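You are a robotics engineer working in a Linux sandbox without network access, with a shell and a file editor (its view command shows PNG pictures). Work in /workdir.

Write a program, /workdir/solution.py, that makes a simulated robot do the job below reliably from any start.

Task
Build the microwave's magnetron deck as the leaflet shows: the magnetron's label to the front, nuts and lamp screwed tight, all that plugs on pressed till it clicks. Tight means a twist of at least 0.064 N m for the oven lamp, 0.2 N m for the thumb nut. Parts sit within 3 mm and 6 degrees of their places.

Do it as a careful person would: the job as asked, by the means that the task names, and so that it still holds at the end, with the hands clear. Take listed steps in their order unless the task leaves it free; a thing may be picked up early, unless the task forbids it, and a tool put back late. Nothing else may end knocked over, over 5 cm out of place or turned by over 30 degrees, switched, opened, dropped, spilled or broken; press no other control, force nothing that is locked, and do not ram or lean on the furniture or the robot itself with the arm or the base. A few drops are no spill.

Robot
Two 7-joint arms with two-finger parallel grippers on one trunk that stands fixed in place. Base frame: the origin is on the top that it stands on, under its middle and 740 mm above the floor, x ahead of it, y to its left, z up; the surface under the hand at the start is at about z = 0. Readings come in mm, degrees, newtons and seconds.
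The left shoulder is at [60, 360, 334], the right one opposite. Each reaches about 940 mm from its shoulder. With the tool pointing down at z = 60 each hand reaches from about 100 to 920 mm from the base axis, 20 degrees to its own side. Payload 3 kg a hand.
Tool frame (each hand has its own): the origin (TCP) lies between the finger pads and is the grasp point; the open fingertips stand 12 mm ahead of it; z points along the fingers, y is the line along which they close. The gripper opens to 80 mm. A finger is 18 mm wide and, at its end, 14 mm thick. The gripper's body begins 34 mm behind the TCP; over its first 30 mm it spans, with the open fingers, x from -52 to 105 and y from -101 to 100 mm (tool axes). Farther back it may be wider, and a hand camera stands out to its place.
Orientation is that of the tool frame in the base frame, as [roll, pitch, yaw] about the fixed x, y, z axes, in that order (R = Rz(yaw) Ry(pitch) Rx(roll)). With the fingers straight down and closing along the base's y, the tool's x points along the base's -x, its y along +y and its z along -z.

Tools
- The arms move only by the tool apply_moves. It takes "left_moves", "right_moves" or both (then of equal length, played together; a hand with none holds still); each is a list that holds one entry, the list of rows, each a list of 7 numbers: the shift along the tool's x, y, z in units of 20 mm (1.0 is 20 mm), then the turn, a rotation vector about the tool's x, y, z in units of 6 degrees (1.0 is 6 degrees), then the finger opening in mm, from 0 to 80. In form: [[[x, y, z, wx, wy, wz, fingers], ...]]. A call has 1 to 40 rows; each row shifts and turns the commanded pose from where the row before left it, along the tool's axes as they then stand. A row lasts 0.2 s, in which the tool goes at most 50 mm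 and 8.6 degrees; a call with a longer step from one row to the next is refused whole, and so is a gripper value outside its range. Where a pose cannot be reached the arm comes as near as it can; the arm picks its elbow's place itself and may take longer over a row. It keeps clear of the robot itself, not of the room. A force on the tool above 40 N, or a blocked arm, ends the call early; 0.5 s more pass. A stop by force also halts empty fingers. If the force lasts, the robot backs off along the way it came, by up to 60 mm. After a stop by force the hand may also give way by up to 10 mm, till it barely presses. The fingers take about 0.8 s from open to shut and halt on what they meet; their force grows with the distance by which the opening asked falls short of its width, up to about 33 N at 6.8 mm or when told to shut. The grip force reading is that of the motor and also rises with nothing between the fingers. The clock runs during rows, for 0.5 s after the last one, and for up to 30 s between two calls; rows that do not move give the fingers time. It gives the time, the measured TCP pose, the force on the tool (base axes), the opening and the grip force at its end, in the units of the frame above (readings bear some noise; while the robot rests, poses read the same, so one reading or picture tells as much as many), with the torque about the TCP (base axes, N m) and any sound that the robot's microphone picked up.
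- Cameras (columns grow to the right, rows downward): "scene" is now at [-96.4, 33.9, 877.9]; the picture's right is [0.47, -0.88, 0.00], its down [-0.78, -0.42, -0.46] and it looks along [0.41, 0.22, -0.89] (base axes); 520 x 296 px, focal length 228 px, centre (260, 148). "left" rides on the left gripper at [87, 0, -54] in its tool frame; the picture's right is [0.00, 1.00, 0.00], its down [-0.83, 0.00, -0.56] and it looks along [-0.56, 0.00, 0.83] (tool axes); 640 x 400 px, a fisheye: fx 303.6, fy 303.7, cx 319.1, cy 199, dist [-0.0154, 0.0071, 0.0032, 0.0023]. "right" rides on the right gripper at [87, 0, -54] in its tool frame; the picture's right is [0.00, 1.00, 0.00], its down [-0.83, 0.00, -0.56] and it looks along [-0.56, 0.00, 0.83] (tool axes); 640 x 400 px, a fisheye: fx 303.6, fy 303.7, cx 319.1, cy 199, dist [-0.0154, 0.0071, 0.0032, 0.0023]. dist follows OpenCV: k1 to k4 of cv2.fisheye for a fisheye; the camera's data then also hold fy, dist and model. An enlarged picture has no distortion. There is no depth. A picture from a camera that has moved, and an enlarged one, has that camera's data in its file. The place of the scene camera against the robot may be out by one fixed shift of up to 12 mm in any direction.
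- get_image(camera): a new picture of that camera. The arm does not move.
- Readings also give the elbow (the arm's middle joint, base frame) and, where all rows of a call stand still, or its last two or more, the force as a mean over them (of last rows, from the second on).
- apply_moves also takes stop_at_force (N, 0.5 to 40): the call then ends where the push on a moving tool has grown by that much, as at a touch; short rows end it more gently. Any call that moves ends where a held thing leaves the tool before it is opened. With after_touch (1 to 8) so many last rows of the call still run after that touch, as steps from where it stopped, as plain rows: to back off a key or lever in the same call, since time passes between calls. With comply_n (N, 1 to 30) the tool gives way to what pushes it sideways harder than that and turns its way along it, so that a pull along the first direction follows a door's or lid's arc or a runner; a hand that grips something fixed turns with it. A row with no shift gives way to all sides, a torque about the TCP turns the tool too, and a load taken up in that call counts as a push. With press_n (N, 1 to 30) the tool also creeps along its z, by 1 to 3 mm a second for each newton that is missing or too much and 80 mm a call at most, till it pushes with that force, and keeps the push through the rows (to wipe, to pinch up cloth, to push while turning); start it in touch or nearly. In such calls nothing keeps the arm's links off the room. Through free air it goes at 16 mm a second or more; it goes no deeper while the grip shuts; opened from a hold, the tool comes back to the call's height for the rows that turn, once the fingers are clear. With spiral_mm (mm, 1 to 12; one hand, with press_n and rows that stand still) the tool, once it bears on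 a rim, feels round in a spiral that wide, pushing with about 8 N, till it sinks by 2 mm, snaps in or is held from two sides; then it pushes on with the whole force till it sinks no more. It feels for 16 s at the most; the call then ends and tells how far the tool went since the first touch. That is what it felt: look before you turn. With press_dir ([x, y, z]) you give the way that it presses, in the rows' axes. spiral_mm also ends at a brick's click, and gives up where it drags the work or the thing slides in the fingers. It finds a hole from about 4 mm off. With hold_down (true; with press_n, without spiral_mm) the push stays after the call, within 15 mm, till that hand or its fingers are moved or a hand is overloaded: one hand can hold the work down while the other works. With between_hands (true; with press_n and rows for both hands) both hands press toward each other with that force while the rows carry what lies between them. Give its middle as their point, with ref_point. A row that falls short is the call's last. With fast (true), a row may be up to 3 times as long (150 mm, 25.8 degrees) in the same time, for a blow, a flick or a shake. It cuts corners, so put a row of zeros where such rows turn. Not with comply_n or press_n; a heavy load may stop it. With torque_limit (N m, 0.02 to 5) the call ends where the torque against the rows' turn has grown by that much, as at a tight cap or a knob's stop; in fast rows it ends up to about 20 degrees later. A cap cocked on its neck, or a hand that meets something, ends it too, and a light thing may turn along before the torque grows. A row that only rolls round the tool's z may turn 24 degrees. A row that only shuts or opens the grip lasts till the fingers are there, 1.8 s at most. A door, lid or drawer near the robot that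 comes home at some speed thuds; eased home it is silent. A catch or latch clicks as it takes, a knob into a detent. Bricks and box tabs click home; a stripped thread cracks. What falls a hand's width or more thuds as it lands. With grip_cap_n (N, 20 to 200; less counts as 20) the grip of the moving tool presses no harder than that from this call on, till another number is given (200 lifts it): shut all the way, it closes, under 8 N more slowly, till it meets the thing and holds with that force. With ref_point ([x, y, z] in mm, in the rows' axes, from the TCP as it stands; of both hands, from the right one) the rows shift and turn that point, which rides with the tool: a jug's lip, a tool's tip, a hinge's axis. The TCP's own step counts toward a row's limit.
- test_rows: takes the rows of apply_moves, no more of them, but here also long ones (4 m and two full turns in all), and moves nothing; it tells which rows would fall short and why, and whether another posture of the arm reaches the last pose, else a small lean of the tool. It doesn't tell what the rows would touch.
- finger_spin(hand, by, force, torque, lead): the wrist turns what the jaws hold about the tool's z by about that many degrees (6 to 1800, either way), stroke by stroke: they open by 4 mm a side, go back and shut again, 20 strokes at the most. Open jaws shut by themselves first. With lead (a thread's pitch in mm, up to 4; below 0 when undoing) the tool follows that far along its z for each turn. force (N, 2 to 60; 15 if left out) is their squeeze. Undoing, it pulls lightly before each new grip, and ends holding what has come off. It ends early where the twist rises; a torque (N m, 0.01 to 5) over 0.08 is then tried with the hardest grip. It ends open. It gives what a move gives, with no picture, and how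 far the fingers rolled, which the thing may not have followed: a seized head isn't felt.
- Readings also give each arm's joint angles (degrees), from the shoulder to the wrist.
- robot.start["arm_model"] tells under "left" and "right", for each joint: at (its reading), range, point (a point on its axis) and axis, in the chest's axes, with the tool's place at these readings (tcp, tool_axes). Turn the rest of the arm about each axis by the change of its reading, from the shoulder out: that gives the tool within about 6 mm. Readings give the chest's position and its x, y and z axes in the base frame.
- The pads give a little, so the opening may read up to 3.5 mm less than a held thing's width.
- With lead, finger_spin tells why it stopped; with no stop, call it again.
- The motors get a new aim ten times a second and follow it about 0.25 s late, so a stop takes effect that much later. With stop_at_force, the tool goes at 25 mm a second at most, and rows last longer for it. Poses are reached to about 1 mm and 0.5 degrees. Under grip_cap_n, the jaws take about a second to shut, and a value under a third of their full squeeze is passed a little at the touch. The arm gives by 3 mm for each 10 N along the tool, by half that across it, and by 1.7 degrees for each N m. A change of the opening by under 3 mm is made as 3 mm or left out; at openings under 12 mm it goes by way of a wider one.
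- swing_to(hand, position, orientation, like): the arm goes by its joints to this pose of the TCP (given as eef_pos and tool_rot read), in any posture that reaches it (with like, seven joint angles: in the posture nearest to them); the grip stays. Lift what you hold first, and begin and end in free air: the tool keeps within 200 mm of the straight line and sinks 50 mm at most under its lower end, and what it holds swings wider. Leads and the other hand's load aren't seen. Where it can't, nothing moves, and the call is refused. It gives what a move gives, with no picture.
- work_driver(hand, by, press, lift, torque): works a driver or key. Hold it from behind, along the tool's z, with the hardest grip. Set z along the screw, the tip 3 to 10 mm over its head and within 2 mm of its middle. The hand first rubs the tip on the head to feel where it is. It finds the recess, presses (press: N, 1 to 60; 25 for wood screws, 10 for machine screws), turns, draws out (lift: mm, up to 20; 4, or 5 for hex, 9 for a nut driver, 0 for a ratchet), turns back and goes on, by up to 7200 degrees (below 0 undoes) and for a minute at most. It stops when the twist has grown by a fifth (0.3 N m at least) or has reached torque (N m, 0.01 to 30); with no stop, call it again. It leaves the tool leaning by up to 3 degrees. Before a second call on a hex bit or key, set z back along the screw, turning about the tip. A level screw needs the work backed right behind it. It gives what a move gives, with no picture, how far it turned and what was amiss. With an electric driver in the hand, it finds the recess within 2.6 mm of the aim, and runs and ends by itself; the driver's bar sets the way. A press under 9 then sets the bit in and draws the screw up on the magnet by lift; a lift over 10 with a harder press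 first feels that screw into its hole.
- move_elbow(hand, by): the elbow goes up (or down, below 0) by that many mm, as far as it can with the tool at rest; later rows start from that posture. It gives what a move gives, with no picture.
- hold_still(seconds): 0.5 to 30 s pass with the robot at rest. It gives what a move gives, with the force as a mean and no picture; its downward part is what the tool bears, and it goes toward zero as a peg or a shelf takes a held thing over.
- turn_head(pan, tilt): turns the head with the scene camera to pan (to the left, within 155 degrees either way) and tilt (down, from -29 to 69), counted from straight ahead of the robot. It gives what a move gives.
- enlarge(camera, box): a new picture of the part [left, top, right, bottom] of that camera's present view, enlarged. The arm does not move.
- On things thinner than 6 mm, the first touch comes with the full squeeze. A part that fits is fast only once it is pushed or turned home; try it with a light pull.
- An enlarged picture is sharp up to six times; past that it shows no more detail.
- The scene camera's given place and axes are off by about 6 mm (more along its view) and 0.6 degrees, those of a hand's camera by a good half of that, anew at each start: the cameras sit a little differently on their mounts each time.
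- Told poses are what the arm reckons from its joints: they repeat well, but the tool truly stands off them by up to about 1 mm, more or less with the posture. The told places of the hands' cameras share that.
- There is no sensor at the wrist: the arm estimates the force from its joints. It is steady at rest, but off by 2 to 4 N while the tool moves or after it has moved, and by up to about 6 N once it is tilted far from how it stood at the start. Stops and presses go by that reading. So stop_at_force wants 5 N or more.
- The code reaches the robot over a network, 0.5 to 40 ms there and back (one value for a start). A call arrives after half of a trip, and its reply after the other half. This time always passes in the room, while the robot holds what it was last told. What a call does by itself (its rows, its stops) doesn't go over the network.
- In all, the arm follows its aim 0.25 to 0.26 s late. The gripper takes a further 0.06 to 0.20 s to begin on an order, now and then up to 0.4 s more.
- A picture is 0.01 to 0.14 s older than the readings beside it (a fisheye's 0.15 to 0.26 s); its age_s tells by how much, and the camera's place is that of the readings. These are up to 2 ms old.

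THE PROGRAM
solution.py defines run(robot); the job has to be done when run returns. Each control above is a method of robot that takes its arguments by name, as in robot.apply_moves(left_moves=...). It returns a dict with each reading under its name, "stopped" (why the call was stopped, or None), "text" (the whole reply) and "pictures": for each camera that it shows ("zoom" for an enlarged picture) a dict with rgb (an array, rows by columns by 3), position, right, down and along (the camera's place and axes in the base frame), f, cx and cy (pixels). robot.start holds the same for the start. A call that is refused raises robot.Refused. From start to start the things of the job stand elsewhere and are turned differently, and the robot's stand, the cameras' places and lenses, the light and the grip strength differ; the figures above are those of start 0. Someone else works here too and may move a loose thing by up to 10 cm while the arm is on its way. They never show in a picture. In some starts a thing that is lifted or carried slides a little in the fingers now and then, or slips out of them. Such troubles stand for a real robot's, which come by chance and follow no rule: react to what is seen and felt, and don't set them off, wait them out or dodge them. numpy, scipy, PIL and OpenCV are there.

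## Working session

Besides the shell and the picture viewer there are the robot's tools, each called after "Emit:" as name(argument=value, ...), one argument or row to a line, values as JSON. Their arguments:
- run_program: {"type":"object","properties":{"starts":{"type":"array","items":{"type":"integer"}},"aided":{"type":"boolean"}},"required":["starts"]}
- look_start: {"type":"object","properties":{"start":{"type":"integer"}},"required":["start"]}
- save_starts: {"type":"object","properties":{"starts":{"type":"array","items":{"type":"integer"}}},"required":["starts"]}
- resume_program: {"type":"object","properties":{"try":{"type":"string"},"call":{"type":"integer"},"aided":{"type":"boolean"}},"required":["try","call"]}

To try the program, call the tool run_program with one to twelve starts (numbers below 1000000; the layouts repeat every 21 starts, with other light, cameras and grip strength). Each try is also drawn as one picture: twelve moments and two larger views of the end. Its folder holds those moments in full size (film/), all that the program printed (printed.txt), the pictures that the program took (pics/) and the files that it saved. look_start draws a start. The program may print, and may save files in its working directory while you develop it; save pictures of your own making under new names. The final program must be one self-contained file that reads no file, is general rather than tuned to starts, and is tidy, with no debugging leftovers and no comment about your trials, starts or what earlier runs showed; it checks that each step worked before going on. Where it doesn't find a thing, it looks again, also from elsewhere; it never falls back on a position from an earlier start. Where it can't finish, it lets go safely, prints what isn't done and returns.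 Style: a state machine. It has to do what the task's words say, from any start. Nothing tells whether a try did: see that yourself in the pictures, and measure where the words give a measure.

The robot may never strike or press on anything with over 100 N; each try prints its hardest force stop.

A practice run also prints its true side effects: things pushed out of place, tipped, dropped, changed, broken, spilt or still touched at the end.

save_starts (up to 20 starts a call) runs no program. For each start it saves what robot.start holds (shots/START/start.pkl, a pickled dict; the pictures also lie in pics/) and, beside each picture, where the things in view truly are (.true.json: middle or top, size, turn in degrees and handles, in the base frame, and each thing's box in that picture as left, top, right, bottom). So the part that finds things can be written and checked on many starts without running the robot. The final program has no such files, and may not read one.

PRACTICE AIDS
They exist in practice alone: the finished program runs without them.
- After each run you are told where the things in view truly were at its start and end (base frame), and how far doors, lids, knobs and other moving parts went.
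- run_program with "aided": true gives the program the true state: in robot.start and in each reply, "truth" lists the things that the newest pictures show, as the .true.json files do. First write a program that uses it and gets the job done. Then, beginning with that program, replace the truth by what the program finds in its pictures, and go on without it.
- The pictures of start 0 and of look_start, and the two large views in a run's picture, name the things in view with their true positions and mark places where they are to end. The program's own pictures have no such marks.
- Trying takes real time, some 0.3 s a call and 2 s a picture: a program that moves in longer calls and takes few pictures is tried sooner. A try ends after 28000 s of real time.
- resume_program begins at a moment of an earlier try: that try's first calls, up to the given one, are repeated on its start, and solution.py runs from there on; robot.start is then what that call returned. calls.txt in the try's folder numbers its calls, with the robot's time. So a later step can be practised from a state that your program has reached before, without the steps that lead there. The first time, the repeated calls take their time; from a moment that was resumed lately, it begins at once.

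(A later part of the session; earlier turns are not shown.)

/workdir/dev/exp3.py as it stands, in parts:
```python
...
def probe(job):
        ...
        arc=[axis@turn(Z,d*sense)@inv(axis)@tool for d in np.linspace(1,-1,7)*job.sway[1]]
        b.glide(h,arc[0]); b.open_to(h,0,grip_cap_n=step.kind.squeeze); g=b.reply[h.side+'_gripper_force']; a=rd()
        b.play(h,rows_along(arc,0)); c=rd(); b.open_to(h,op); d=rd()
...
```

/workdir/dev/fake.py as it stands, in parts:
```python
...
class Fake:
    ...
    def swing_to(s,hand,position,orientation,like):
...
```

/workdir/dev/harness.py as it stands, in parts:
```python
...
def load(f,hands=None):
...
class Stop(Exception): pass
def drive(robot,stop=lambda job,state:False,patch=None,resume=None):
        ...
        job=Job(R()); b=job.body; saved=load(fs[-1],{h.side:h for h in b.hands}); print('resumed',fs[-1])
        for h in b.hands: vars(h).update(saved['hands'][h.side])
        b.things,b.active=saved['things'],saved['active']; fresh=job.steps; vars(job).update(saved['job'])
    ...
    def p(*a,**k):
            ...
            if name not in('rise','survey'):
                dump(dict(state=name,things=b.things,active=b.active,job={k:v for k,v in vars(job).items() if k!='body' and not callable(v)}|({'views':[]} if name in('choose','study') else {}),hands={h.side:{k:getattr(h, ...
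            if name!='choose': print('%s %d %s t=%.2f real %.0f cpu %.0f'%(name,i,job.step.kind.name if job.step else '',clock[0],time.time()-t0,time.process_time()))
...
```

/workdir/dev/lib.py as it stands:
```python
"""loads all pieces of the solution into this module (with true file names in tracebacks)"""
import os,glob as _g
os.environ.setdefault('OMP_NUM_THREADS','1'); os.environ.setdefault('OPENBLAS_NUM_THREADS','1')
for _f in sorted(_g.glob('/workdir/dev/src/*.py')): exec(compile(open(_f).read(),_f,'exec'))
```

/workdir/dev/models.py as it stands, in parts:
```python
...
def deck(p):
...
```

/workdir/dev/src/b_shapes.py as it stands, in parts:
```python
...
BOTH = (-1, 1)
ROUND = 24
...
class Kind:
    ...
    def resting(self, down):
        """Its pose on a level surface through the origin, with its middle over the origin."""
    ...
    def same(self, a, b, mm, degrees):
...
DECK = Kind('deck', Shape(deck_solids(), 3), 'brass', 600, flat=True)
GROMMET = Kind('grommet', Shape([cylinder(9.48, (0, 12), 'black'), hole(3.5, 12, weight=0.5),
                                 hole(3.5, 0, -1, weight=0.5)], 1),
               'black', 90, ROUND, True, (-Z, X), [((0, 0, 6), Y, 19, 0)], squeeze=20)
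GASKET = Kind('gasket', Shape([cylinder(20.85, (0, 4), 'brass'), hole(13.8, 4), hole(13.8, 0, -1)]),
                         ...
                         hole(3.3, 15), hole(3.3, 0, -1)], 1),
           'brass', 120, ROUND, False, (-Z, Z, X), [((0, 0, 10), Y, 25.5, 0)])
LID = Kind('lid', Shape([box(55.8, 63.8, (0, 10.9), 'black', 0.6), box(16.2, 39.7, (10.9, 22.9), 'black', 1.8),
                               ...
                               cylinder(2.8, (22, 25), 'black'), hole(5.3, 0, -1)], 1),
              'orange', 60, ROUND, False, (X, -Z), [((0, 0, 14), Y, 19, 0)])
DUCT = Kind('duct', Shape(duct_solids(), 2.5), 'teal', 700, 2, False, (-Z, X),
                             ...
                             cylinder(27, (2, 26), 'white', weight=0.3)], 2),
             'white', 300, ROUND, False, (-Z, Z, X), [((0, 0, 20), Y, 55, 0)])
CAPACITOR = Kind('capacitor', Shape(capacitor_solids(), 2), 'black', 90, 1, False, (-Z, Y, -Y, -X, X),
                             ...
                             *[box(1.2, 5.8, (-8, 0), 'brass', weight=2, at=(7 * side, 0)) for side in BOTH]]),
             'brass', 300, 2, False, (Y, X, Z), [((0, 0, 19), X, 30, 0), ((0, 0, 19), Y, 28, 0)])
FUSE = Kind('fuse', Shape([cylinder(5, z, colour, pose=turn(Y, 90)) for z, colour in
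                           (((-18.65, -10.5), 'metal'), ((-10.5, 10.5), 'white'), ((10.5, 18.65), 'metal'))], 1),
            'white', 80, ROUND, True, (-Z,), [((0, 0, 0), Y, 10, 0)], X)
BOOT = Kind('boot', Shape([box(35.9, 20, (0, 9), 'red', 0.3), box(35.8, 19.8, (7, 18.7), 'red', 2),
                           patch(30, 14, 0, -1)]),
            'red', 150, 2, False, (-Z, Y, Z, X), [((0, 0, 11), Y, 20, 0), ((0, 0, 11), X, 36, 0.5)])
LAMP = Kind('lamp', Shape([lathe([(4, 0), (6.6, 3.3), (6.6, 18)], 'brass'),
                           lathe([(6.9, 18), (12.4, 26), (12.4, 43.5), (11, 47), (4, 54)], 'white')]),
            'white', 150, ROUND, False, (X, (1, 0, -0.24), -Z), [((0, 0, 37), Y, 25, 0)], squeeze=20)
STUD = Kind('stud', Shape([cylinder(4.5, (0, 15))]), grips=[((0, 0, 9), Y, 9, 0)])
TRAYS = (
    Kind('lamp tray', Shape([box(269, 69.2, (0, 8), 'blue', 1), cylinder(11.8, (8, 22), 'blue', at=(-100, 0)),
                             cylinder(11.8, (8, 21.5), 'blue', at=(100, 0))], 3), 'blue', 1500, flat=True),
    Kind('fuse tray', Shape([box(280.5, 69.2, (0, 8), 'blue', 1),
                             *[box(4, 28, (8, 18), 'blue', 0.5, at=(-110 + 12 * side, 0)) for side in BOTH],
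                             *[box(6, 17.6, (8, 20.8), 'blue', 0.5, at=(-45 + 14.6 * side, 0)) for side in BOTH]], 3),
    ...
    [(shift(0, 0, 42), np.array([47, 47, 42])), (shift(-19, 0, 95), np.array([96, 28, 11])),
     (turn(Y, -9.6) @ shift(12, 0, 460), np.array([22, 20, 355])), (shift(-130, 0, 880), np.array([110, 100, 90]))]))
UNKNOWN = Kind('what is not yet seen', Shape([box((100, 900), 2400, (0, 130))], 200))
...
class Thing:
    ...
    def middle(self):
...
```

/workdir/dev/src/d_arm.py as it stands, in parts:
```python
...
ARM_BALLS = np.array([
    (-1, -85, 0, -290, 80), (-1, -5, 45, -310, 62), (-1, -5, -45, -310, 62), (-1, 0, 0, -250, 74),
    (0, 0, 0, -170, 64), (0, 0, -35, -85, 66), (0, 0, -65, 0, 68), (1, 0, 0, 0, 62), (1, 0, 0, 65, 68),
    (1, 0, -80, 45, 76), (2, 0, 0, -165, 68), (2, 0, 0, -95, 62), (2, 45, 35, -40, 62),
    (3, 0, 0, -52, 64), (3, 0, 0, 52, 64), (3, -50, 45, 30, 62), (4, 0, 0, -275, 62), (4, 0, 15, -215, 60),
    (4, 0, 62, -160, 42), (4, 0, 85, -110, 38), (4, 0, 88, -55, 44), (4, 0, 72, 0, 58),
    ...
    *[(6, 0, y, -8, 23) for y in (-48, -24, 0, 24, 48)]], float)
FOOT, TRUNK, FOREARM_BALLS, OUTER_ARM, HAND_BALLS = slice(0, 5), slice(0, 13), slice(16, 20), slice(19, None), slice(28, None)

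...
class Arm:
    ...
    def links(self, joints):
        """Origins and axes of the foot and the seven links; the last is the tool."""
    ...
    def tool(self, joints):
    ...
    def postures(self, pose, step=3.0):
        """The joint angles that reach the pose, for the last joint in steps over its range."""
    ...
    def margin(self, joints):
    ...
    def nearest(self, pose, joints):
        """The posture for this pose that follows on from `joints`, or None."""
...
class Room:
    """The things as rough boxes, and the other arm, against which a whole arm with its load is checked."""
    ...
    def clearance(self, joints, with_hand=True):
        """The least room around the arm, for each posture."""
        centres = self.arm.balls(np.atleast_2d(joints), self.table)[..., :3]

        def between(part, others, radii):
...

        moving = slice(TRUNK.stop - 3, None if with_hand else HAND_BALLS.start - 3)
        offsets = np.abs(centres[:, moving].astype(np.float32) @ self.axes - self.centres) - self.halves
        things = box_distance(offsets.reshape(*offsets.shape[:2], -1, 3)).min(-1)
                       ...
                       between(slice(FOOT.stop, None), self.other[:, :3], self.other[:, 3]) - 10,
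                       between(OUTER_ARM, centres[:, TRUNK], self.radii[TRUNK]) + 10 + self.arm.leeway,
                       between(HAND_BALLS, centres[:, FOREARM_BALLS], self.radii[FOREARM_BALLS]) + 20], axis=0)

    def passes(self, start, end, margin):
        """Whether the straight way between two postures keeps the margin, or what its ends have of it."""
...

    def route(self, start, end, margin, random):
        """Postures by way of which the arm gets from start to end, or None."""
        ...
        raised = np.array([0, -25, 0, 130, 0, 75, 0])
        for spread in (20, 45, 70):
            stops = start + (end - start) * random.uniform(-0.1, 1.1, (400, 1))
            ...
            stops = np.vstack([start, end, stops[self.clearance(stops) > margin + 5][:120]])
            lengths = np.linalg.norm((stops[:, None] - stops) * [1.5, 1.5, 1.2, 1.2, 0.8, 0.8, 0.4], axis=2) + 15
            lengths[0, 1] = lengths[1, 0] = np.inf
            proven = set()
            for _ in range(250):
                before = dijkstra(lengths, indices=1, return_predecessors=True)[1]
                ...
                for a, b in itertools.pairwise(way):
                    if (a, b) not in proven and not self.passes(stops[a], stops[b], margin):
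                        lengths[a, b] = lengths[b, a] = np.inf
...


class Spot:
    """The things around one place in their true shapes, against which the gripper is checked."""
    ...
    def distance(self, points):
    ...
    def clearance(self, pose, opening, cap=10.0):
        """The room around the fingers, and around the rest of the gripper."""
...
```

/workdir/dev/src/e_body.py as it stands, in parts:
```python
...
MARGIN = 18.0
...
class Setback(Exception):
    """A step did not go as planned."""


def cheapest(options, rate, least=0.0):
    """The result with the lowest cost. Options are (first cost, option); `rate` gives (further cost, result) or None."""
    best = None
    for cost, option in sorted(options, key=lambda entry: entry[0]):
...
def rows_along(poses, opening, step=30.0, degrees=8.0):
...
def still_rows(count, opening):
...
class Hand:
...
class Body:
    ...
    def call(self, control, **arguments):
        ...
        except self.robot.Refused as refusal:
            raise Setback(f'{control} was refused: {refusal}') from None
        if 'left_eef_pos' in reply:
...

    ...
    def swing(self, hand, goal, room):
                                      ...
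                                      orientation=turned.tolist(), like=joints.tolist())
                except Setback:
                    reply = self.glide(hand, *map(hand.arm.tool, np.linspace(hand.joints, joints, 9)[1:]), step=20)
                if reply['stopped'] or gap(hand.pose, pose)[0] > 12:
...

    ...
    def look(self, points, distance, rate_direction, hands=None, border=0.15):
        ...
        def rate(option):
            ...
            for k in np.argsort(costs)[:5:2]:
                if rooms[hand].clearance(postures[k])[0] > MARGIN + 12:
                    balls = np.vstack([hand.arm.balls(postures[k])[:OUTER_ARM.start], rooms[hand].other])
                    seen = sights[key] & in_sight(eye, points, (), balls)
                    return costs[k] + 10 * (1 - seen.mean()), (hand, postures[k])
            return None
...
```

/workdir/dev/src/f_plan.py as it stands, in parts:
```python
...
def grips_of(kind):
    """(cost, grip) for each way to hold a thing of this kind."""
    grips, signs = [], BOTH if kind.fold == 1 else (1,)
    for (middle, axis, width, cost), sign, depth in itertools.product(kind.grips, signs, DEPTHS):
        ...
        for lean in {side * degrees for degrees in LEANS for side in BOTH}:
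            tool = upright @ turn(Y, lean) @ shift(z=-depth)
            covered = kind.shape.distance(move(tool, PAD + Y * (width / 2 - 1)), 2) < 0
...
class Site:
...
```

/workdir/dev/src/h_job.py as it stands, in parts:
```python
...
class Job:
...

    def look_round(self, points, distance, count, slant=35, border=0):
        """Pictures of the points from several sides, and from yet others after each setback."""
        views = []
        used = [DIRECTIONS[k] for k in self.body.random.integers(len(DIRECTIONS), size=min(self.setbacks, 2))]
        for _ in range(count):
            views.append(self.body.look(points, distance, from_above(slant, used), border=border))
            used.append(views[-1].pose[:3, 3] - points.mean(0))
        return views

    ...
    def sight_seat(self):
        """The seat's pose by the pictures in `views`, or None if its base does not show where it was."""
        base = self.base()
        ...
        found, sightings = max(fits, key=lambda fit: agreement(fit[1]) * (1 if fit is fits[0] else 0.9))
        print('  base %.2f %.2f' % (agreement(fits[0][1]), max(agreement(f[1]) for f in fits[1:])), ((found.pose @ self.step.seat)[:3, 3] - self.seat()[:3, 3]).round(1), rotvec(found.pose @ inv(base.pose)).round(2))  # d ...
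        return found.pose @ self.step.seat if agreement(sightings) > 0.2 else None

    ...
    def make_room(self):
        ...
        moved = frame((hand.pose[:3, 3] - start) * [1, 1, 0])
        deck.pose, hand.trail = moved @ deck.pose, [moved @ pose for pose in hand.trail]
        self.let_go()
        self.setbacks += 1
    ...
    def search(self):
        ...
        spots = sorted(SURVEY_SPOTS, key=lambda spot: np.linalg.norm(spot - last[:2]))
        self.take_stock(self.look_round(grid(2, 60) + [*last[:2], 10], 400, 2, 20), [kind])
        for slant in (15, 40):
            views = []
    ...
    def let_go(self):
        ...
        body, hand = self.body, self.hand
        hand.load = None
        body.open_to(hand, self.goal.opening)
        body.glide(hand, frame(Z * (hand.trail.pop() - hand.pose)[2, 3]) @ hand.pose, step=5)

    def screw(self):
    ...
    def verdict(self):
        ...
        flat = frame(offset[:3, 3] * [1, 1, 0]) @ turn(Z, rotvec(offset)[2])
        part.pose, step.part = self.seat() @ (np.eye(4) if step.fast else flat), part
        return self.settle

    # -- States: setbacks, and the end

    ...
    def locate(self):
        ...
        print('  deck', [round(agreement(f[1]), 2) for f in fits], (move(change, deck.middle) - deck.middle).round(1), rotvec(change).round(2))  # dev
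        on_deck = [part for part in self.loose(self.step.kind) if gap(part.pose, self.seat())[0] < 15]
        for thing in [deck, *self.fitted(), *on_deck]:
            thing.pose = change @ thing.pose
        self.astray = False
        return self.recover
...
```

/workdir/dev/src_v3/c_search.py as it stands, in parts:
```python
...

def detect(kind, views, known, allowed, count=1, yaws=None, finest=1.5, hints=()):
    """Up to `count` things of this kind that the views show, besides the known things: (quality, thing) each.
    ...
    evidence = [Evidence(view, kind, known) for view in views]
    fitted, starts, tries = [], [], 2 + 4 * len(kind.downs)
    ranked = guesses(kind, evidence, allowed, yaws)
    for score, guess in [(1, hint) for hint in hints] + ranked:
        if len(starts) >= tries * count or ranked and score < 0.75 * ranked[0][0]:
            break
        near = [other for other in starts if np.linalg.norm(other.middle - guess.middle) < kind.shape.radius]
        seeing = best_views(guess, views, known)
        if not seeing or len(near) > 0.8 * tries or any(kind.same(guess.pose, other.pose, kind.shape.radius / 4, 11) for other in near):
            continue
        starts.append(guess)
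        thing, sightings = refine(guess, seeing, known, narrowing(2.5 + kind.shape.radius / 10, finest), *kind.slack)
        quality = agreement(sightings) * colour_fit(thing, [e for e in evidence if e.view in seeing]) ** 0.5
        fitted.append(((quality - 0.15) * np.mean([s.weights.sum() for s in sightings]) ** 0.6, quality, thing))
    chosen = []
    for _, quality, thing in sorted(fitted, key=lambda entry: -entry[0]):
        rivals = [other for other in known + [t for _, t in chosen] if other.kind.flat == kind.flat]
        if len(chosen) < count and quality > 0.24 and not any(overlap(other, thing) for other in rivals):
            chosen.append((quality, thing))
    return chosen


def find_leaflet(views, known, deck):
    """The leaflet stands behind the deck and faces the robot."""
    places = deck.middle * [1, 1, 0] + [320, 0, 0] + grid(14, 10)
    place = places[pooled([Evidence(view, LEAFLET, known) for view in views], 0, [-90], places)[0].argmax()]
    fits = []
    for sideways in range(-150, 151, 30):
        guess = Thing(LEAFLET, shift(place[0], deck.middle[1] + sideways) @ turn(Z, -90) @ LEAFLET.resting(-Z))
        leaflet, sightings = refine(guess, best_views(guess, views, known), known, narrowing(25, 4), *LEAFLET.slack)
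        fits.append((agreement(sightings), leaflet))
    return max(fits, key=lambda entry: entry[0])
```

```bash
cd /workdir/dev; cat > rp.py <<'EOF'
import sys,glob,time,re
from lib import *
from fake import Fake
from harness import load
np.set_printoptions(suppress=True,linewidth=200)
def at(run,pat,n=0):
    k=int(run.split('start')[-1].split('_')[0])%21; j=Job(Fake(k if k<20 else 0)); b=j.body
    f=sorted(glob.glob(f'/workdir/runs/{run}/ck/*{pat}*'))[n]; s=load(f,{h.side:h for h in b.hands}); vars(j).update(s['job']); b.things=s['things']; b.active=s['active']
    for h in b.hands:
        vars(h).update(s['hands'][h.side])
        if 'joints' not in s['hands'][h.side]: h.joints=PARKED.copy(); h.pose=h.arm.tool(PARKED)
        T=h.pose; b.robot.swing_to(h.side,T[:3,3].tolist(),Rotation.from_matrix(T[:3,:3]).as_euler('xyz',degrees=True).tolist(),h.joints.tolist())
    return j
def why(j):
    b=j.body; src=Site(b,j.part,j.part.pose,max(20,j.step.entry+4),0.55)
    for name,site in [('src',src)]+[('goal',g) for g in j.goal_sites()]:
        for h in b.hands:
            t=time.time(); gs=grips_of(j.part.kind); opts=[(g,i) for _,g in gs for _,i in site.options(g,h)]; fits=[(g,i) for g,i in opts if site.fit(g,i)]
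            ok=[(g,i) for g,i in fits[::1+len(fits)//60] if site.stance_in(g,h,i)]
            print(name,h.side,len(gs),len(opts),len(fits),len(ok),sorted({(int(g.width),g.lean) for g,i in ok}),'%.0fs'%(time.time()-t))
EOF
sed -i "s/for k in('correction','mat','asked','load','hold','trail')/for k in('correction','mat','asked','load','hold','trail','joints','pose')/; s/for h in b.hands: vars(h).update(saved\['hands'\]\[h.side\])/for h in b.hands: vars(h).update({k:v for k,v in saved['hands'][h.side].items() if k not in('joints','pose')})/" harness.py
export OMP_NUM_THREADS=1 OPENBLAS_NUM_THREADS=1; python - <<'EOF'
from rp import *
for run,p in(('024_start4','plan_1880.80'),('024_start1','plan_331.90')):
    j=at(run,p); print(run,[(t.kind.name,t.middle.round().tolist()) for t in j.body.things if np.linalg.norm(t.middle-j.part.middle)<200 or t.kind in(LEAFLET,)],j.body.known(WALL)[0].pose[:3,3]); why(j)
EOF
```

```text
024_start4 [('leaflet', [631.0, 150.0, 132.0]), ('relay', [653.0, -196.0, 14.0])] [737.54593029 149.96392862   0.00858593]
src left 372 0 0 0 [] 0s
src right 372 0 0 0 [] 0s
goal left 372 239 141 46 [(28, -51), (28, -45), (28, -39), (28, -32), (28, -24), (28, -18), (28, -13), (28, -7), (28, 0), (28, 7), (28, 13), (28, 18), (28, 24), (28, 32), (28, 39), (28, 45), (28, 51), (28, 58), (28, 68), (30, 51), (30, 58)] 2s
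goal right 372 239 141 47 [(28, -51), (28, -45), (28, -39), (28, -32), (28, -24), (28, -18), (28, -13), (28, -7), (28, 0), (28, 7), (28, 13), (28, 18), (28, 24), (28, 32), (28, 39), (28, 45), (28, 51), (28, 58), (28, 68), (30, -51), (30, 51), (30, 58)] 1s
024_start1 [('leaflet', [631.0, 50.0, 132.0]), ('magnetron', [236.0, 382.0, 55.0]), ('duct', [376.0, 514.0, 50.0]), ('wheel', [190.0, 562.0, 13.0]), ('magnetron stand', [314.0, 352.0, 16.0])] [738.02724457  50.01574268   0.01253699]
src left 1060 267 174 0 [] 2s
src right 1060 184 106 0 [] 0s
goal left 1060 707 550 52 [(50, -45), (50, -39), (50, -32), (50, -24), (50, -18), (50, 18), (50, 24), (50, 32), (50, 39), (50, 45), (50, 68), (50, 80), (58, -58), (58, -51), (58, -45), (58, -39), (58, -32), (58, -24), (58, -18), (58, -7), (58, 13), (58, 18), (58, 24), (58, 32), (58, 39), (58, 45), (58, 51), (58, 68), (58, 80), (74, -39), (74, -18), (74, -7), (74, 18), (74, 32), (74, 68)] 5s
goal right 1060 691 536 53 [(50, -51), (50, -32), (50, -13), (50, 7), (50, 24), (50, 45), (50, 68), (50, 80), (58, -58), (58, -51), (58, -45), (58, -39), (58, -32), (58, -24), (58, -18), (58, -13), (58, -7), (58, 0), (58, 7), (58, 13), (58, 18), (58, 24), (58, 32), (58, 39), (58, 45), (58, 51), (58, 68), (74, -51), (74, -32), (74, -24), (74, -7), (74, 0), (74, 7), (74, 39), (74, 58)] 2s
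```

```bash
cd /workdir/dev; cat > times.py <<'EOF'
import sys,re,collections
for r in sys.argv[1:]:
    L=[(m.group(1),float(m.group(2))) for m in re.finditer(r'([a-z_]+) -?\d+ [a-z ]*t=([\d.]+)',open(f'/workdir/runs/{r}/log.txt').read())]
    T=collections.Counter(); N=collections.Counter()
    for (s,a),(_,b) in zip(L,L[1:]): T[s]+=b-a; N[s]+=1
    print(r,' '.join('%s %dx%.0f'%(s,N[s],t/N[s]) for s,t in T.most_common() if t>20))
EOF
python times.py 024_start8 024_start0; cd ../runs;  sed 's/ *\[v[0-9]*\]//g; s/ real .*//' 024_start8/log.txt | grep -E "^study|in hand|down to|spiral|pressed|verdict|SETB|TRUE" | tr -s ' ' | sed -n '/study 4/,/study 5/p' | cut -c1-160; for k in 0 8 13 12 4; do echo -n "$k: "; grep -c "spiral" 024_start$k/log.txt | tr '\n' ' '; sed 's/ *\[v[0-9]*\]//g' 024_start$k/log.txt | awk '/^insert/{n[$2]++} /^set_down/{v[$2]++} END{for(i=0;i<18;i++) if(n[i]>1) printf "ins%d x%d ",i,n[i]; for(i in v) printf "via%d x%d ",i,v[i]; print ""}'; done
```

```text
024_start8 tighten 6x98 roll 6x89 pick 20x23 study 20x19 insert 27x9 carry 20x11 screw 5x20 check 23x4 survey 1x94 press 18x4
024_start0 tighten 11x65 roll 11x59 pick 23x26 study 25x14 carry 20x9 insert 21x7 screw 5x22 survey 1x97 check 23x4 press 18x3 make_room 2x28
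study 4 motor t=394.60
 TRUE [ 330. -343. 27.] yaw -94.0 tilt 0 mine [1.1 0.4 0. ] yaw -94
 off [ 0.4 -0.3 23. ] [0. 0.2 0. ] down to 85.2 [-1.7 0.4 0.8]
 off [-0.1 -0.3 23.3] [-0.1 0.1 0.1] down to 85.2 [-1.3 0.8 0.2]
 spiral to 85.2 [ 0.4 -0.4 -27.2] [ 0. 0.7 -0.2]
 off [ 0.5 0.3 22.5] [-0.1 -0.1 -0.1] down to 85.2 [-1.8 0.8 1.1]
 spiral to 85.2 [ 0.8 -0.5 -27.2] [-1.5 2.2 -0.5]
 off [ 0.7 0. 23.4] [-0.1 -0.1 -0.1] down to 85.2 [-0.4 0.1 0.2]
 spiral to 85.2 [ 0.1 0.1 -27.2] [-1. 1.3 1.4]
 TRUE [ 339. -279. 30.] yaw -89.0 tilt 15 mine [ -2.6 19.2 106.4] yaw -93
SETBACK the motor does not go in
study 4 motor t=502.60
 TRUE [ 339. -279. 30.] yaw -89.0 tilt 15 mine [0.2 0.5 0.2] yaw -89
 in hand 0.52 (0.52, next 0.37) [ 0. 0.6 -0. ] [ 0.2 0.2 -0.2] base 0.60 0.60 [ 0.8 -0.2 0.3] [ 0.18 0.07 -0.02]
 in hand 0.53 (0.53, next 0.36) [ 0. 0.2 -0.1] [ 0.1 -0.1 0.1] base 0.58 0.58 [ 0.8 -0.1 0.3] [ 0.17 -0. -0.01]
 off [-0.6 1. 23.5] [ 0. -0.2 -0.1] down to -0.6 [ 0.1 0.4 -2.8]
 verdict [ 1.1 1. -0.9] [-0.1 -0.2 0.2] False
 TRUE [ 310. -106. 51.] yaw -90.0 tilt 0 mine [ 0.6 0.6 -0.2] yaw -90
study 5 nut t=564.30
0: 2 ins6 x2 ins13 x2 ins16 x2 via13 x1 
8: 7 ins4 x5 ins9 x2 ins10 x2 ins13 x2 ins16 x3 
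13: 0 
12: 0 ins5 x2 
4: 0 ins5 x2 ins12 x2 
```

```bash
cd /workdir/dev; python sv.py 024_start10 -s 400 -c 3 59 60 99
```

```text
(no output)
```

View /tmp/m.png

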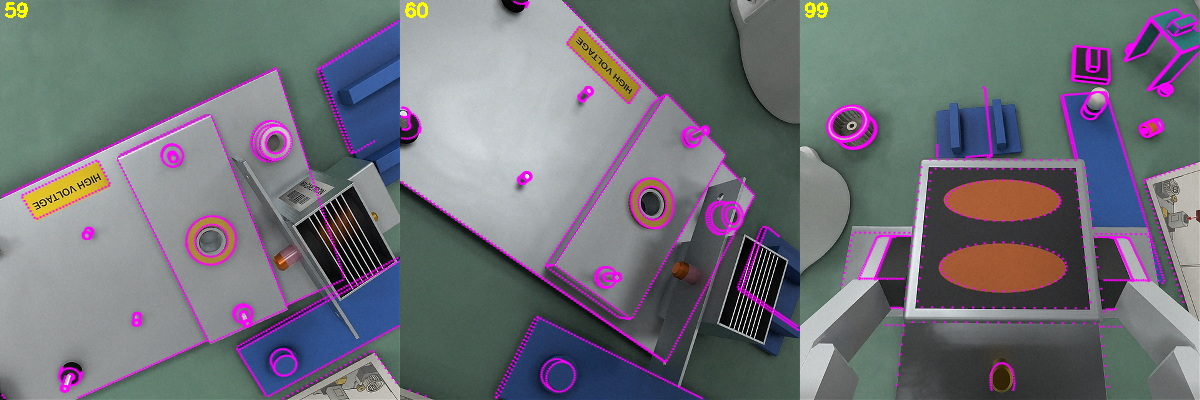

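```bash
cd /workdir/dev; cat > ed.py <<'EOF'
def sub(f,a,b,n=1):
    s=open('/workdir/dev/src/'+f).read(); assert s.count(a)>=1,(f,a[:60]); open('/workdir/dev/src/'+f,'w').write(s.replace(a,b) if n==0 else s.replace(a,b,n))
def cut(f,a,b,new=''):
    s=open('/workdir/dev/src/'+f).read(); i=s.index(a); j=s.index(b,i); open('/workdir/dev/src/'+f,'w').write(s[:i]+new+s[j:])
EOF
python - <<'EOF'
from ed import *
f='e_body.py'
sub(f,'''    """A step did not go as planned."""
''','''    """A step did not go as planned."""


class Refusal(Setback):
    """The robot declined a call."""
''')
sub(f,"raise Setback(f'{control} was refused","raise Refusal(f'{control} was refused")
sub(f,"                except Setback:\n                    reply = self.glide","                except Refusal:\n                    reply = self.glide")
sub(f,'''                hand.load = None
                raise Setback('the part slipped out of the fingers')
        return reply
''','''                self.let_fall(hand)
                raise Setback('the part slipped out of the fingers')
        return reply

    def let_fall(self, hand):
        """Puts the hand's load where it comes to rest if it falls straight down."""
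        thing, hand.load = hand.load, None
        below = Spot([other for other in self.things if other is not thing], thing.middle * [1, 1, 0] + 60 * Z)
        points = move(thing.pose, thing.kind.shape.outline)
        fall = next(drop for drop in itertools.count(0, 2) if below.distance(points - Z * (drop + 2)).min() < -1)
        thing.pose = shift(z=-fall) @ thing.pose
''')
sub(f,'''                if rooms[hand].clearance(postures[k])[0] > MARGIN + 12:''','''                spare = rooms[hand].clearance(postures[k])[0] - MARGIN - 12
                if spare > 0:''')
sub(f,"return costs[k] + 10 * (1 - seen.mean()), (hand","return costs[k] + 10 * (1 - seen.mean()) + 2 * np.exp(-spare / 12), (hand")
f='d_arm.py'
sub(f,"slice(16, 20), slice(19, None), slice(28, None)","slice(16, 20), slice(19, 46), slice(28, None)")
sub(f,'''        """The least room around the arm, for each posture."""''','''        """The least room around the arm, for each posture. Without the hand, things count only against the links."""''')
sub(f,"                       between(OUTER_ARM, centres[:, TRUNK]","                       between(outer, centres[:, TRUNK]")
sub(f,"        offsets = np.abs(centres[:, moving]","        outer = slice(OUTER_ARM.start, None) if with_hand else OUTER_ARM\n        offsets = np.abs(centres[:, moving]")
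cut(f,"        for spread in (20, 45, 70):","            lengths = np.linalg.norm((stops[:, None]",'''        for spread, kept in ((20, margin), (45, margin), (45, margin * 0.7), (70, margin * 0.4)):
            stops = start + (end - start) * random.uniform(-0.1, 1.1, (400, 1))
            stops += (raised - stops) * [0, 1, 1, 1, 1, 1, 0] * random.uniform(0, spread / 60, (400, 1))
            stops += random.normal(0, spread, (400, 7)) * random.uniform(0.1, 0.8, (400, 1))
            stops = stops[self.arm.margin(stops) > 6]
            stops = np.vstack([start, end, *self.exits(start, kept, random), *self.exits(end, kept, random),
                               stops[self.clearance(stops) > kept + 5][:110]])
''')
sub(f,"not self.passes(stops[a], stops[b], margin):","not self.passes(stops[a], stops[b], kept):")
sub(f,"for _ in range(250):","for _ in range(400):")
sub(f,'''    def route(self''','''    def exits(self, joints, margin, random):
        """Postures near this one with more room: with the tool raised, and at random."""
        raised = [joints]
        for _ in range(4):
            posture = self.arm.nearest(shift(z=55) @ self.arm.tool(raised[-1]), raised[-1])
            raised += [] if posture is None else [posture]
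        near = np.vstack([raised, joints + random.normal(0, 1, (120, 7)) * random.uniform(3, 25, (120, 1))])
        room = self.clearance(near)
        return near[(room > min(room[0] + 8, margin + 5)) & (self.arm.margin(near) > 3)][:18]

    def route(self''')
f='f_plan.py'
cut(f,"    grips, signs = [], BOTH","            tool = upright @ turn(Y, lean)",'''    grips = []
    for (middle, axis, width, cost), sign, depth in itertools.product(kind.grips, BOTH, DEPTHS):
        endwise, toward = axis is kind.axis, -X if axis is Z else -Z
        if sign < 0 and kind.fold > 1 and not endwise:
            continue
        upright = frame(middle, np.column_stack([np.cross(sign * axis, toward), sign * axis, toward]))
        for lean in [0] if endwise and kind.fold == ROUND else {side * degrees for degrees in LEANS for side in BOTH}:
''')
f='b_shapes.py'
sub(f,"[((0, 0, 6), Y, 19, 0)], squeeze","[((0, 0, 6), Y, 19, 0), ((0, 0, 6), Z, 12, 3)], squeeze")
sub(f,"[((0, 0, 10), Y, 25.5, 0)]","[((0, 0, 10), Y, 25.5, 0), ((0, 0, 7.5), Z, 15, 3)]")
sub(f,"[((0, 0, 14), Y, 19, 0)]","[((0, 0, 14), Y, 19, 0), ((0, 0, 12.5), Z, 25, 20)]")
sub(f,"[((0, 0, 20), Y, 55, 0)]","[((0, 0, 20), Y, 55, 0), ((0, 0, 14), Z, 28, 5)]")
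sub(f,"((0, 0, 19), Y, 28, 0)]","((0, 0, 19), Y, 28, 0), ((0, 0, 12), Z, 40, 10)]")
sub(f,"[((0, 0, 0), Y, 10, 0)], X)","[((0, 0, 0), Y, 10, 0), ((0, 0, 0), X, 37.3, 20)], X)")
sub(f,"((0, 0, 11), X, 36, 0.5)]","((0, 0, 11), X, 36, 0.5), ((0, 0, 9.3), Z, 18.7, 5)]")
sub(f,"[((0, 0, 37), Y, 25, 0)], squeeze","[((0, 0, 37), Y, 25, 0), ((0, 0, 27), Z, 54, 20)], squeeze")
f='c_search.py'
cut(f,"    fitted, starts, tries = [], []","def find_leaflet",'''    fitted, starts, tries = [], [], 2 + 4 * len(kind.downs)

    def fit(guess, seeing):
        thing, sightings = refine(guess, seeing, known, narrowing(2.5 + kind.shape.radius / 10, finest), *kind.slack)
        quality = agreement(sightings) * colour_fit(thing, [e for e in evidence if e.view in seeing]) ** 0.5
        return (quality - 0.15) * np.mean([s.weights.sum() for s in sightings]) ** 0.6, quality, thing, seeing

    ranked = guesses(kind, evidence, allowed, yaws)
    for score, guess in [(1, hint) for hint in hints] + ranked:
        if len(starts) >= tries * count or ranked and score < 0.75 * ranked[0][0]:
            break
        near = [other for other in starts if np.linalg.norm(other.middle - guess.middle) < kind.shape.radius]
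        seeing = best_views(guess, views, known)
        if not seeing or len(near) > 0.8 * tries or any(kind.same(guess.pose, other.pose, kind.shape.radius / 4, 11) for other in near):
            continue
        starts.append(guess)
        fitted.append(fit(guess, seeing))
    chosen, retries = [], 0 if kind.flat else 2 + count
    for worth, quality, thing, seeing in sorted(fitted, key=lambda entry: -entry[0]):
        rivals = [other for other in known + [t for _, t in chosen] if other.kind.flat == kind.flat]
        if len(chosen) == count or any(overlap(other, thing) for other in rivals):
            continue
        while retries and 0.13 < quality < 0.45:
            retries -= 1
            best = max((fit(guess, seeing) for guess in tipped(thing)), key=lambda entry: entry[0])
            if best[0] < worth + 0.1 * abs(worth):
                break
            worth, quality, thing, _ = best
        if quality > 0.24 and not any(overlap(other, thing) for other in rivals):
            chosen.append((quality, thing))
    return chosen


''')
sub(f,"def detect(",'''def tipped(thing):
    """The thing leaning to each side, as it may on the edge of another."""
    middle, small = frame(thing.middle), thing.kind.shape.radius < 40
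    return [Thing(thing.kind, middle @ turn(turn(Z, side)[:3, 0], degrees) @ inv(middle) @ thing.pose)
            for degrees in ((25, 50) if small else (12, 26)) for side in range(0, 360, 60)]


def detect(''')
f='h_job.py'
sub(f,'''        self.take_stock(self.look_round(grid(2, 60) + [*last[:2], 10], 400, 2, 20), [kind])
''','''        views = []
        for count, slant in ((2, 20), (4, 45)):
            if not self.loose(kind) or not views:
                views += self.look_round(grid(2, 75) + [*last[:2], 20], 430, count, slant)
                self.take_stock(views, [kind])
''')
sub(f,'''        """The seat's pose by the pictures in `views`, or None if its base does not show where it was."""''','''        """The seat's pose by the pictures in `views`, or None if its base is in view but not where it was."""''')
sub(f,"        return found.pose @ self.step.seat if agreement","        if sum(sighting.weights.sum() for sighting in fits[0][1]) < 20:\n            return self.seat()\n        return found.pose @ self.step.seat if agreement")
sub(f,"print('  base %.2f %.2f' % (agreement(fits[0][1]), max(agreement(f[1]) for f in fits[1:]))","print('  base %.2f %.2f w%d' % (agreement(fits[0][1]), max(agreement(f[1]) for f in fits[1:]), sum(s.weights.sum() for s in fits[0][1]))")
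sub(f,'''        part.pose, step.part = self.seat() @ (np.eye(4) if step.fast else flat), part
''','''        part.pose, step.part = self.seat() @ (np.eye(4) if step.fast else flat), part
        if step.base is DECK:
            self.shift_deck(frame((seat - self.seat())[:3, 3] * [0.4, 0.4, 0]))
''')
sub(f,'''        on_deck = [part for part in self.loose(self.step.kind) if gap(part.pose, self.seat())[0] < 15]
        for thing in [deck, *self.fitted(), *on_deck]:
            thing.pose = change @ thing.pose
''','''        self.shift_deck(change)
''')
sub(f,'''    def look_round(self''','''    def shift_deck(self, change):
        """Notes that the deck, with all that is on it, has moved."""
        on_seat = [part for part in self.loose(self.step.kind) if gap(part.pose, self.seat())[0] < 15]
        for thing in [*self.body.known(DECK), *self.fitted(), *on_seat]:
            thing.pose = change @ thing.pose

    def look_round(self''')
sub(f,"        deck.pose, hand.trail = moved @ deck.pose, [moved @ pose for pose in hand.trail]\n","        self.shift_deck(moved)\n        hand.trail = [moved @ pose for pose in hand.trail]\n")
EOF
export OMP_NUM_THREADS=1 OPENBLAS_NUM_THREADS=1; cat > t4.py <<'EOF'
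from rp import *
print(len(ARM_BALLS))
if sys.argv[1]=='a':
  for run,p in(('024_start4','plan_1880.80'),('024_start1','plan_331.90'),('024_start12','plan_1719.60')):
    j=at(run,p); t=time.time()
    try: j.plan()
    except Setback as e: print(e); why(j)
    print('%.0fs'%(time.time()-t))
else:
  j=at('024_start18','plan_193.60'); p=j.part; t=time.time()
  f=detect(GROMMET,j.views,j.others(p),lambda q:np.linalg.norm(q-p.middle)<60,finest=0.9,hints=[p]); print(f[0][0],f[0][1].middle,np.degrees(np.arccos(f[0][1].pose[2,2])),time.time()-t)
  for run,p in(('024_start13','plan_1852.30'),('024_start12','plan_1719.60'),('024_start0','plan')):
    j=at(run,p); b=j.body; part=j.part
    for j.setbacks in (0,1,2):
        t=time.time()
        try: j.look_round(np.vstack([corners_of(part), around(part.middle, 32)]), 200 + part.kind.shape.radius, 2, border=0.2); print('ok',b.active.side,b.active.pose[:3,3].round(),b.robot.n,'%.0fs'%(time.time()-t))
        except Setback as e: print(e)
EOF
(timeout 500 python t4.py a > /tmp/a.txt 2>&1 & timeout 500 python t4.py b > /tmp/b.txt 2>&1; wait); cat /tmp/a.txt /tmp/b.txt | cut -c1-220
```

```text
46
  plan 29.0 right lean 80 width 40 direct False open 54 54 way 2 2
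3s
  plan 8.9 right lean -32 width 50 direct True open 64 64 way 2 2
3s
  plan 37.4 right lean 0 width 25 direct False open 39 39 way 3 2
36s
46
0.6729780981685626 [ 207.2496985  -183.55790167   11.32167645] 140.32919729247465 0.919527530670166
ok right [116. 126. 159.] 8 6s
there is no free way for the arm
ok right [118.  81. 151.] 10 5s
ok right [208. 232. 202.] 8 6s
there is no free way for the arm
ok right [208. 232. 202.] 11 4s
ok right [123. 116. 130.] 7 5s
ok right [123. 116. 130.] 11 5s
there is no free way for the arm
```

```bash
cd /workdir/dev; export OMP_NUM_THREADS=1 OPENBLAS_NUM_THREADS=1; cat > t5.py <<'EOF'
from rp import *
R=Room.route
def route(s,a,b,m,r):
    w=R(s,a,b,m,r)
    if w is None:
        print('  FAIL',a.round(),s.clearance(a).round(),s.arm.tool(a)[:3,3].round(),'->',b.round(),s.clearance(b).round(),s.arm.tool(b)[:3,3].round(),s.arm.tool(b)[:3,2].round(1),'from parked',[R(s,PARKED,q,m,r) is not None for q in(a,b)])
    return w
Room.route=route
for run,p in(('024_start13','plan_1852.30'),('024_start12','plan_1719.60'),('024_start0','plan')):
    j=at(run,p); b=j.body; part=j.part
    for j.setbacks in (0,1,2):
        try: j.look_round(np.vstack([corners_of(part), around(part.middle, 32)]), 200 + part.kind.shape.radius, 2, border=0.2)
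        except Setback as e: pass
print(PARKED,[h.arm.tool(PARKED)[:3,3].round() for h in b.hands],b.hands[0].arm.low,b.hands[0].arm.high)
EOF
python t5.py
```

```text
  FAIL [   1.   30.   75.  140.  -15.   33. -179.] [45.] [116. 126. 159.] -> [ -9. -63. 111. 110.  23.  74. -24.] [36.] [-35. 154. 133.] [ 0.6 -0.3 -0.7] from parked [True, False]
  FAIL [ 25.  25.  53. 141. -10.   7.  16.] [36.] [125. 176. 135.] -> [   5.  -62.  111.  126.   -6.   36. -119.] [68.] [-72. 185. 146.] [ 0.8  0.4 -0.5] from parked [True, False]
  FAIL [ 25.  25.  53. 141. -10.   7.  16.] [36.] [125. 176. 135.] -> [ -9. -50. 113. 114.  17.  53.  71.] [56.] [-56. 206. 168.] [ 0.5  0.  -0.8] from parked [True, False]
  FAIL [ 20.  21.  55. 138.  11.  38. -59.] [51.] [123. 111. 130.] -> [   5.  -56.  110.  121.    7.   57. -139.] [59.] [-89. 139. 158.] [ 0.8  0.1 -0.6] from parked [True, False]
[  0. -35. -70. 115. -30.  80.  19.] [array([113., 869., 406.]), array([ 113., -869.,  406.])] [-164.  -99. -164.    6. -164.  -33. -209.] [164.  99. 164. 174. 164. 179. 119.]
```

```bash
cd /workdir/dev; python - <<'EOF'
from ed import *
sub('b_shapes.py',"(shift(-130, 0, 880), np.array([110, 100, 90]))]))","(shift(-130, 0, 880), np.array([110, 100, 90])),\n     (shift(-600, 0, 500), np.array([550, 5, 500]))]))")
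EOF
cat > exp4.py <<'EOF'
from lib import *
def tru(job):
    b=job.body; b.picture(job.hand,corners_of(job.part),0.3); ts=[t for t in b.truth or [] if job.step.kind.name in t['name']]
    if ts:
        t=min(ts,key=lambda t:np.linalg.norm(t['centre']-job.part.middle)); return 'z%d y%d'%(t['centre'][2],t['yaw'])
def trial(job,limit,n=18,first=3):
    b,h=job.body,job.hand; axis,tool=frame(job.target[:3,3]),job.target@job.grip.tool; op=job.grip.width+3
    arc=[axis@turn(Z,d)@inv(axis)@tool for d in np.linspace(1,-1,n+1)*job.sway[1]]
    h.asked=op; b.play(h,still_rows(1,op)+rows_along([h.pose,arc[0]],op))
    r=b.play(h,rows_along(arc[:first+1],op)+rows_along(arc[first:],0),torque_limit=limit,grip_cap_n=job.step.kind.squeeze)
    b.open_to(h,op)
    return r['stopped'].split()[3] if r['stopped'] else '-'
def series(job,tag,limits,**k): print('  EXP',tag,' '.join('%.2f:%s'%(l,trial(job,l,**k)) for l in limits),tru(job))
def wipe(job,bite):
    b,h=job.body,job.hand; tool=job.target@job.grip.tool; side=unit(tool[:3,1]*[1,1,0]); al=np.cross(side,Z); b.open_to(h,job.grip.width+2.2)
    P=lambda a,s:frame(al*a+side*s)@tool; b.glide(h,P(-4,0)); f0=h.force; b.glide(h,P(-4,-1.1-bite),step=1); out=['%.0f/%.0f'%((h.force-f0)@side,-(h.force-f0)@al)]
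    for a in(-2,0,2,4):
        b.play(h,rows_along([P(a-2,-1.1-bite),P(a,-1.1-bite)],h.asked,1)); out.append('%.0f/%.0f'%((h.force-f0)@side,-(h.force-f0)@al))
    b.glide(h,P(4,0),tool); print('  EXP wipe',bite,*out,tru(job))
def slide(job,cap):
    b,h=job.body,job.hand; tool=shift(z=2)@job.target@job.grip.tool; op=h.asked; b.glide(h,tool); b.open_to(h,0,grip_cap_n=cap); z0,f0=h.pose[2,3],h.force[2]; out=[]
    for k in range(7):
        r=b.play(h,rows_along([tool,shift(z=-1.5)@tool],0,0.75)); out.append('%.1f/%.0f'%(z0-h.pose[2,3],h.force[2]-f0))
        if r['stopped'] or z0-h.pose[2,3]>3: break
    g=b.reply[h.side+'_gripper_force']; b.glide(h,tool); b.open_to(h,op); b.glide(h,job.target@job.grip.tool); print('  EXP slide g%.0f'%g,*out)
def patch(job):
    roll=job.roll
    def roll_():
        series(job,'loose',(.08,.08,.12,.12,.16,.16,.2,.2)); roll(); print('  EXP rolled',tru(job))
        wipe(job,1.5); wipe(job,3)
        series(job,'first',(.16,.16,.2,.2)); series(job,'tight',(.12,.16,.2,.2,.25,.25,.3,.3,.4,.4,.6,.6)); series(job,'fast',(.2,.2,.25,.25,.3,.3,.4,.4),n=10,first=1)
        wipe(job,3); slide(job,20); job.rounds+=1; job.step.fast=True; job.let_go(); return job.check
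    roll_.__name__='roll'; job.roll=roll_
EOF
cat > ../solution.py <<'EOF'
import sys,os; sys.path.insert(0,'/workdir/dev')
import harness,exp4
from lib import *
ORD={0:[2,3,6],8:[0,1,4,7],18:[0,1,4,8],4:[13,17,15,16],1:[2,3,6],12:[2,3,10,17],11:[15,16,13,14],14:[15,16,13,14],19:[15,16,13,14]}
def run(robot):
    k=int(os.getcwd().split('start')[-1])
    def patch(j): j.steps=[j.steps[i] for i in ORD[k]]; exp4.patch(j)
    harness.drive(robot, patch=patch)
EOF
cat > sweep.py <<'EOF'
"""sweep.py SEED layouts…: plans whole jobs offline; SEED>0 moves the parts at random first"""
from rp import *
import io,contextlib
seed=int(sys.argv[1])
for k in map(int,sys.argv[2:]):
    f=sorted(glob.glob(f'/workdir/runs/*_start{k}/ck/003_*'))[-1]; j=at(f.split('/')[3],'003_'); b=j.body; t0=time.time(); j.steps=leaflet_steps(); j.step=j.steps[0]; j.part=None
    deck=b.known(DECK)[0]; R=np.random.default_rng(seed*100+k); out=[]
    deck.pose=frame(best_pull(deck,deck.middle,[(-110,-75,0),(-190,-50,0)],[t for t in b.things if t.kind in PARTS or t.kind in TRAYS]))@deck.pose
    for i,st in enumerate(j.steps):
        j.step=st
        if not j.loose(st.kind): out.append(f'{i}:MISSING'); j.part=Thing(st.kind,j.seat()); b.things.append(j.part); st.part=j.part; continue
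        j.part=part=min(j.loose(st.kind),key=lambda p:np.linalg.norm(p.middle-j.seat()[:3,3])); log=''
        if seed:
            for _ in range(50):
                d=part.kind.downs[R.integers(len(part.kind.downs))]
                T=frame(part.middle*[1,1,0]+turn(Z,R.uniform(0,360))[:3,0]*R.uniform(20,100))@turn(Z,R.uniform(0,360))@part.kind.resting(d)
                if b.on_table(T[:3,3],30) and Spot([t for t in b.things if t is not part],T[:3,3]).distance(move(T,part.kind.shape.wires)+Z*3).min()>2.5: part.pose=T; break
        p0=part.pose.copy(); m0=part.middle
        for n in range(6):
            try:
                with contextlib.redirect_stdout(io.StringIO()):
                    if not seed: j.look_round(np.vstack([corners_of(part), around(part.middle, 32)]), 200 + part.kind.shape.radius, 2, border=0.2)
                    j.plan(); h=j.hand; b.travel(h,j.source.joints); h.load,h.hold=part,inv(j.grip.tool)
                    try: b.travel(h,j.goal.joints)
                    finally: h.load=None; part.pose=p0
                if j.direct: break
                log+='v'; part.pose=p0=j.goal.at
            except Setback as e:
                log+='R' if 'free way' in str(e) else 'L' if 'look' in str(e) else 'N'; j.setbacks+=1
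                if j.grip: j.tried.append((j.grip,j.hand))
        else: log+='FAIL%s%s'%(m0.round().tolist(),part.pose[2,:3].round(1).tolist())
        if log: out.append(f'{i}:{log}')
        part.pose=j.seat(); st.part=part; j.settle()
    print(seed,k,*out,'%.0fs'%(time.time()-t0),flush=True)
EOF
rm -rf ../runs/01[0-9]_*/pics ../runs/02[0-4]_*/pics; export OMP_NUM_THREADS=1 OPENBLAS_NUM_THREADS=1; nohup nice -n 19 python sweep.py 0 2 3 5 6 7 9 15 16 17 18 1 10 12 13 4 > /tmp/sweep0.txt 2>&1 &
sleep 45; cat /tmp/sweep0.txt
```

```text
(no output)
```

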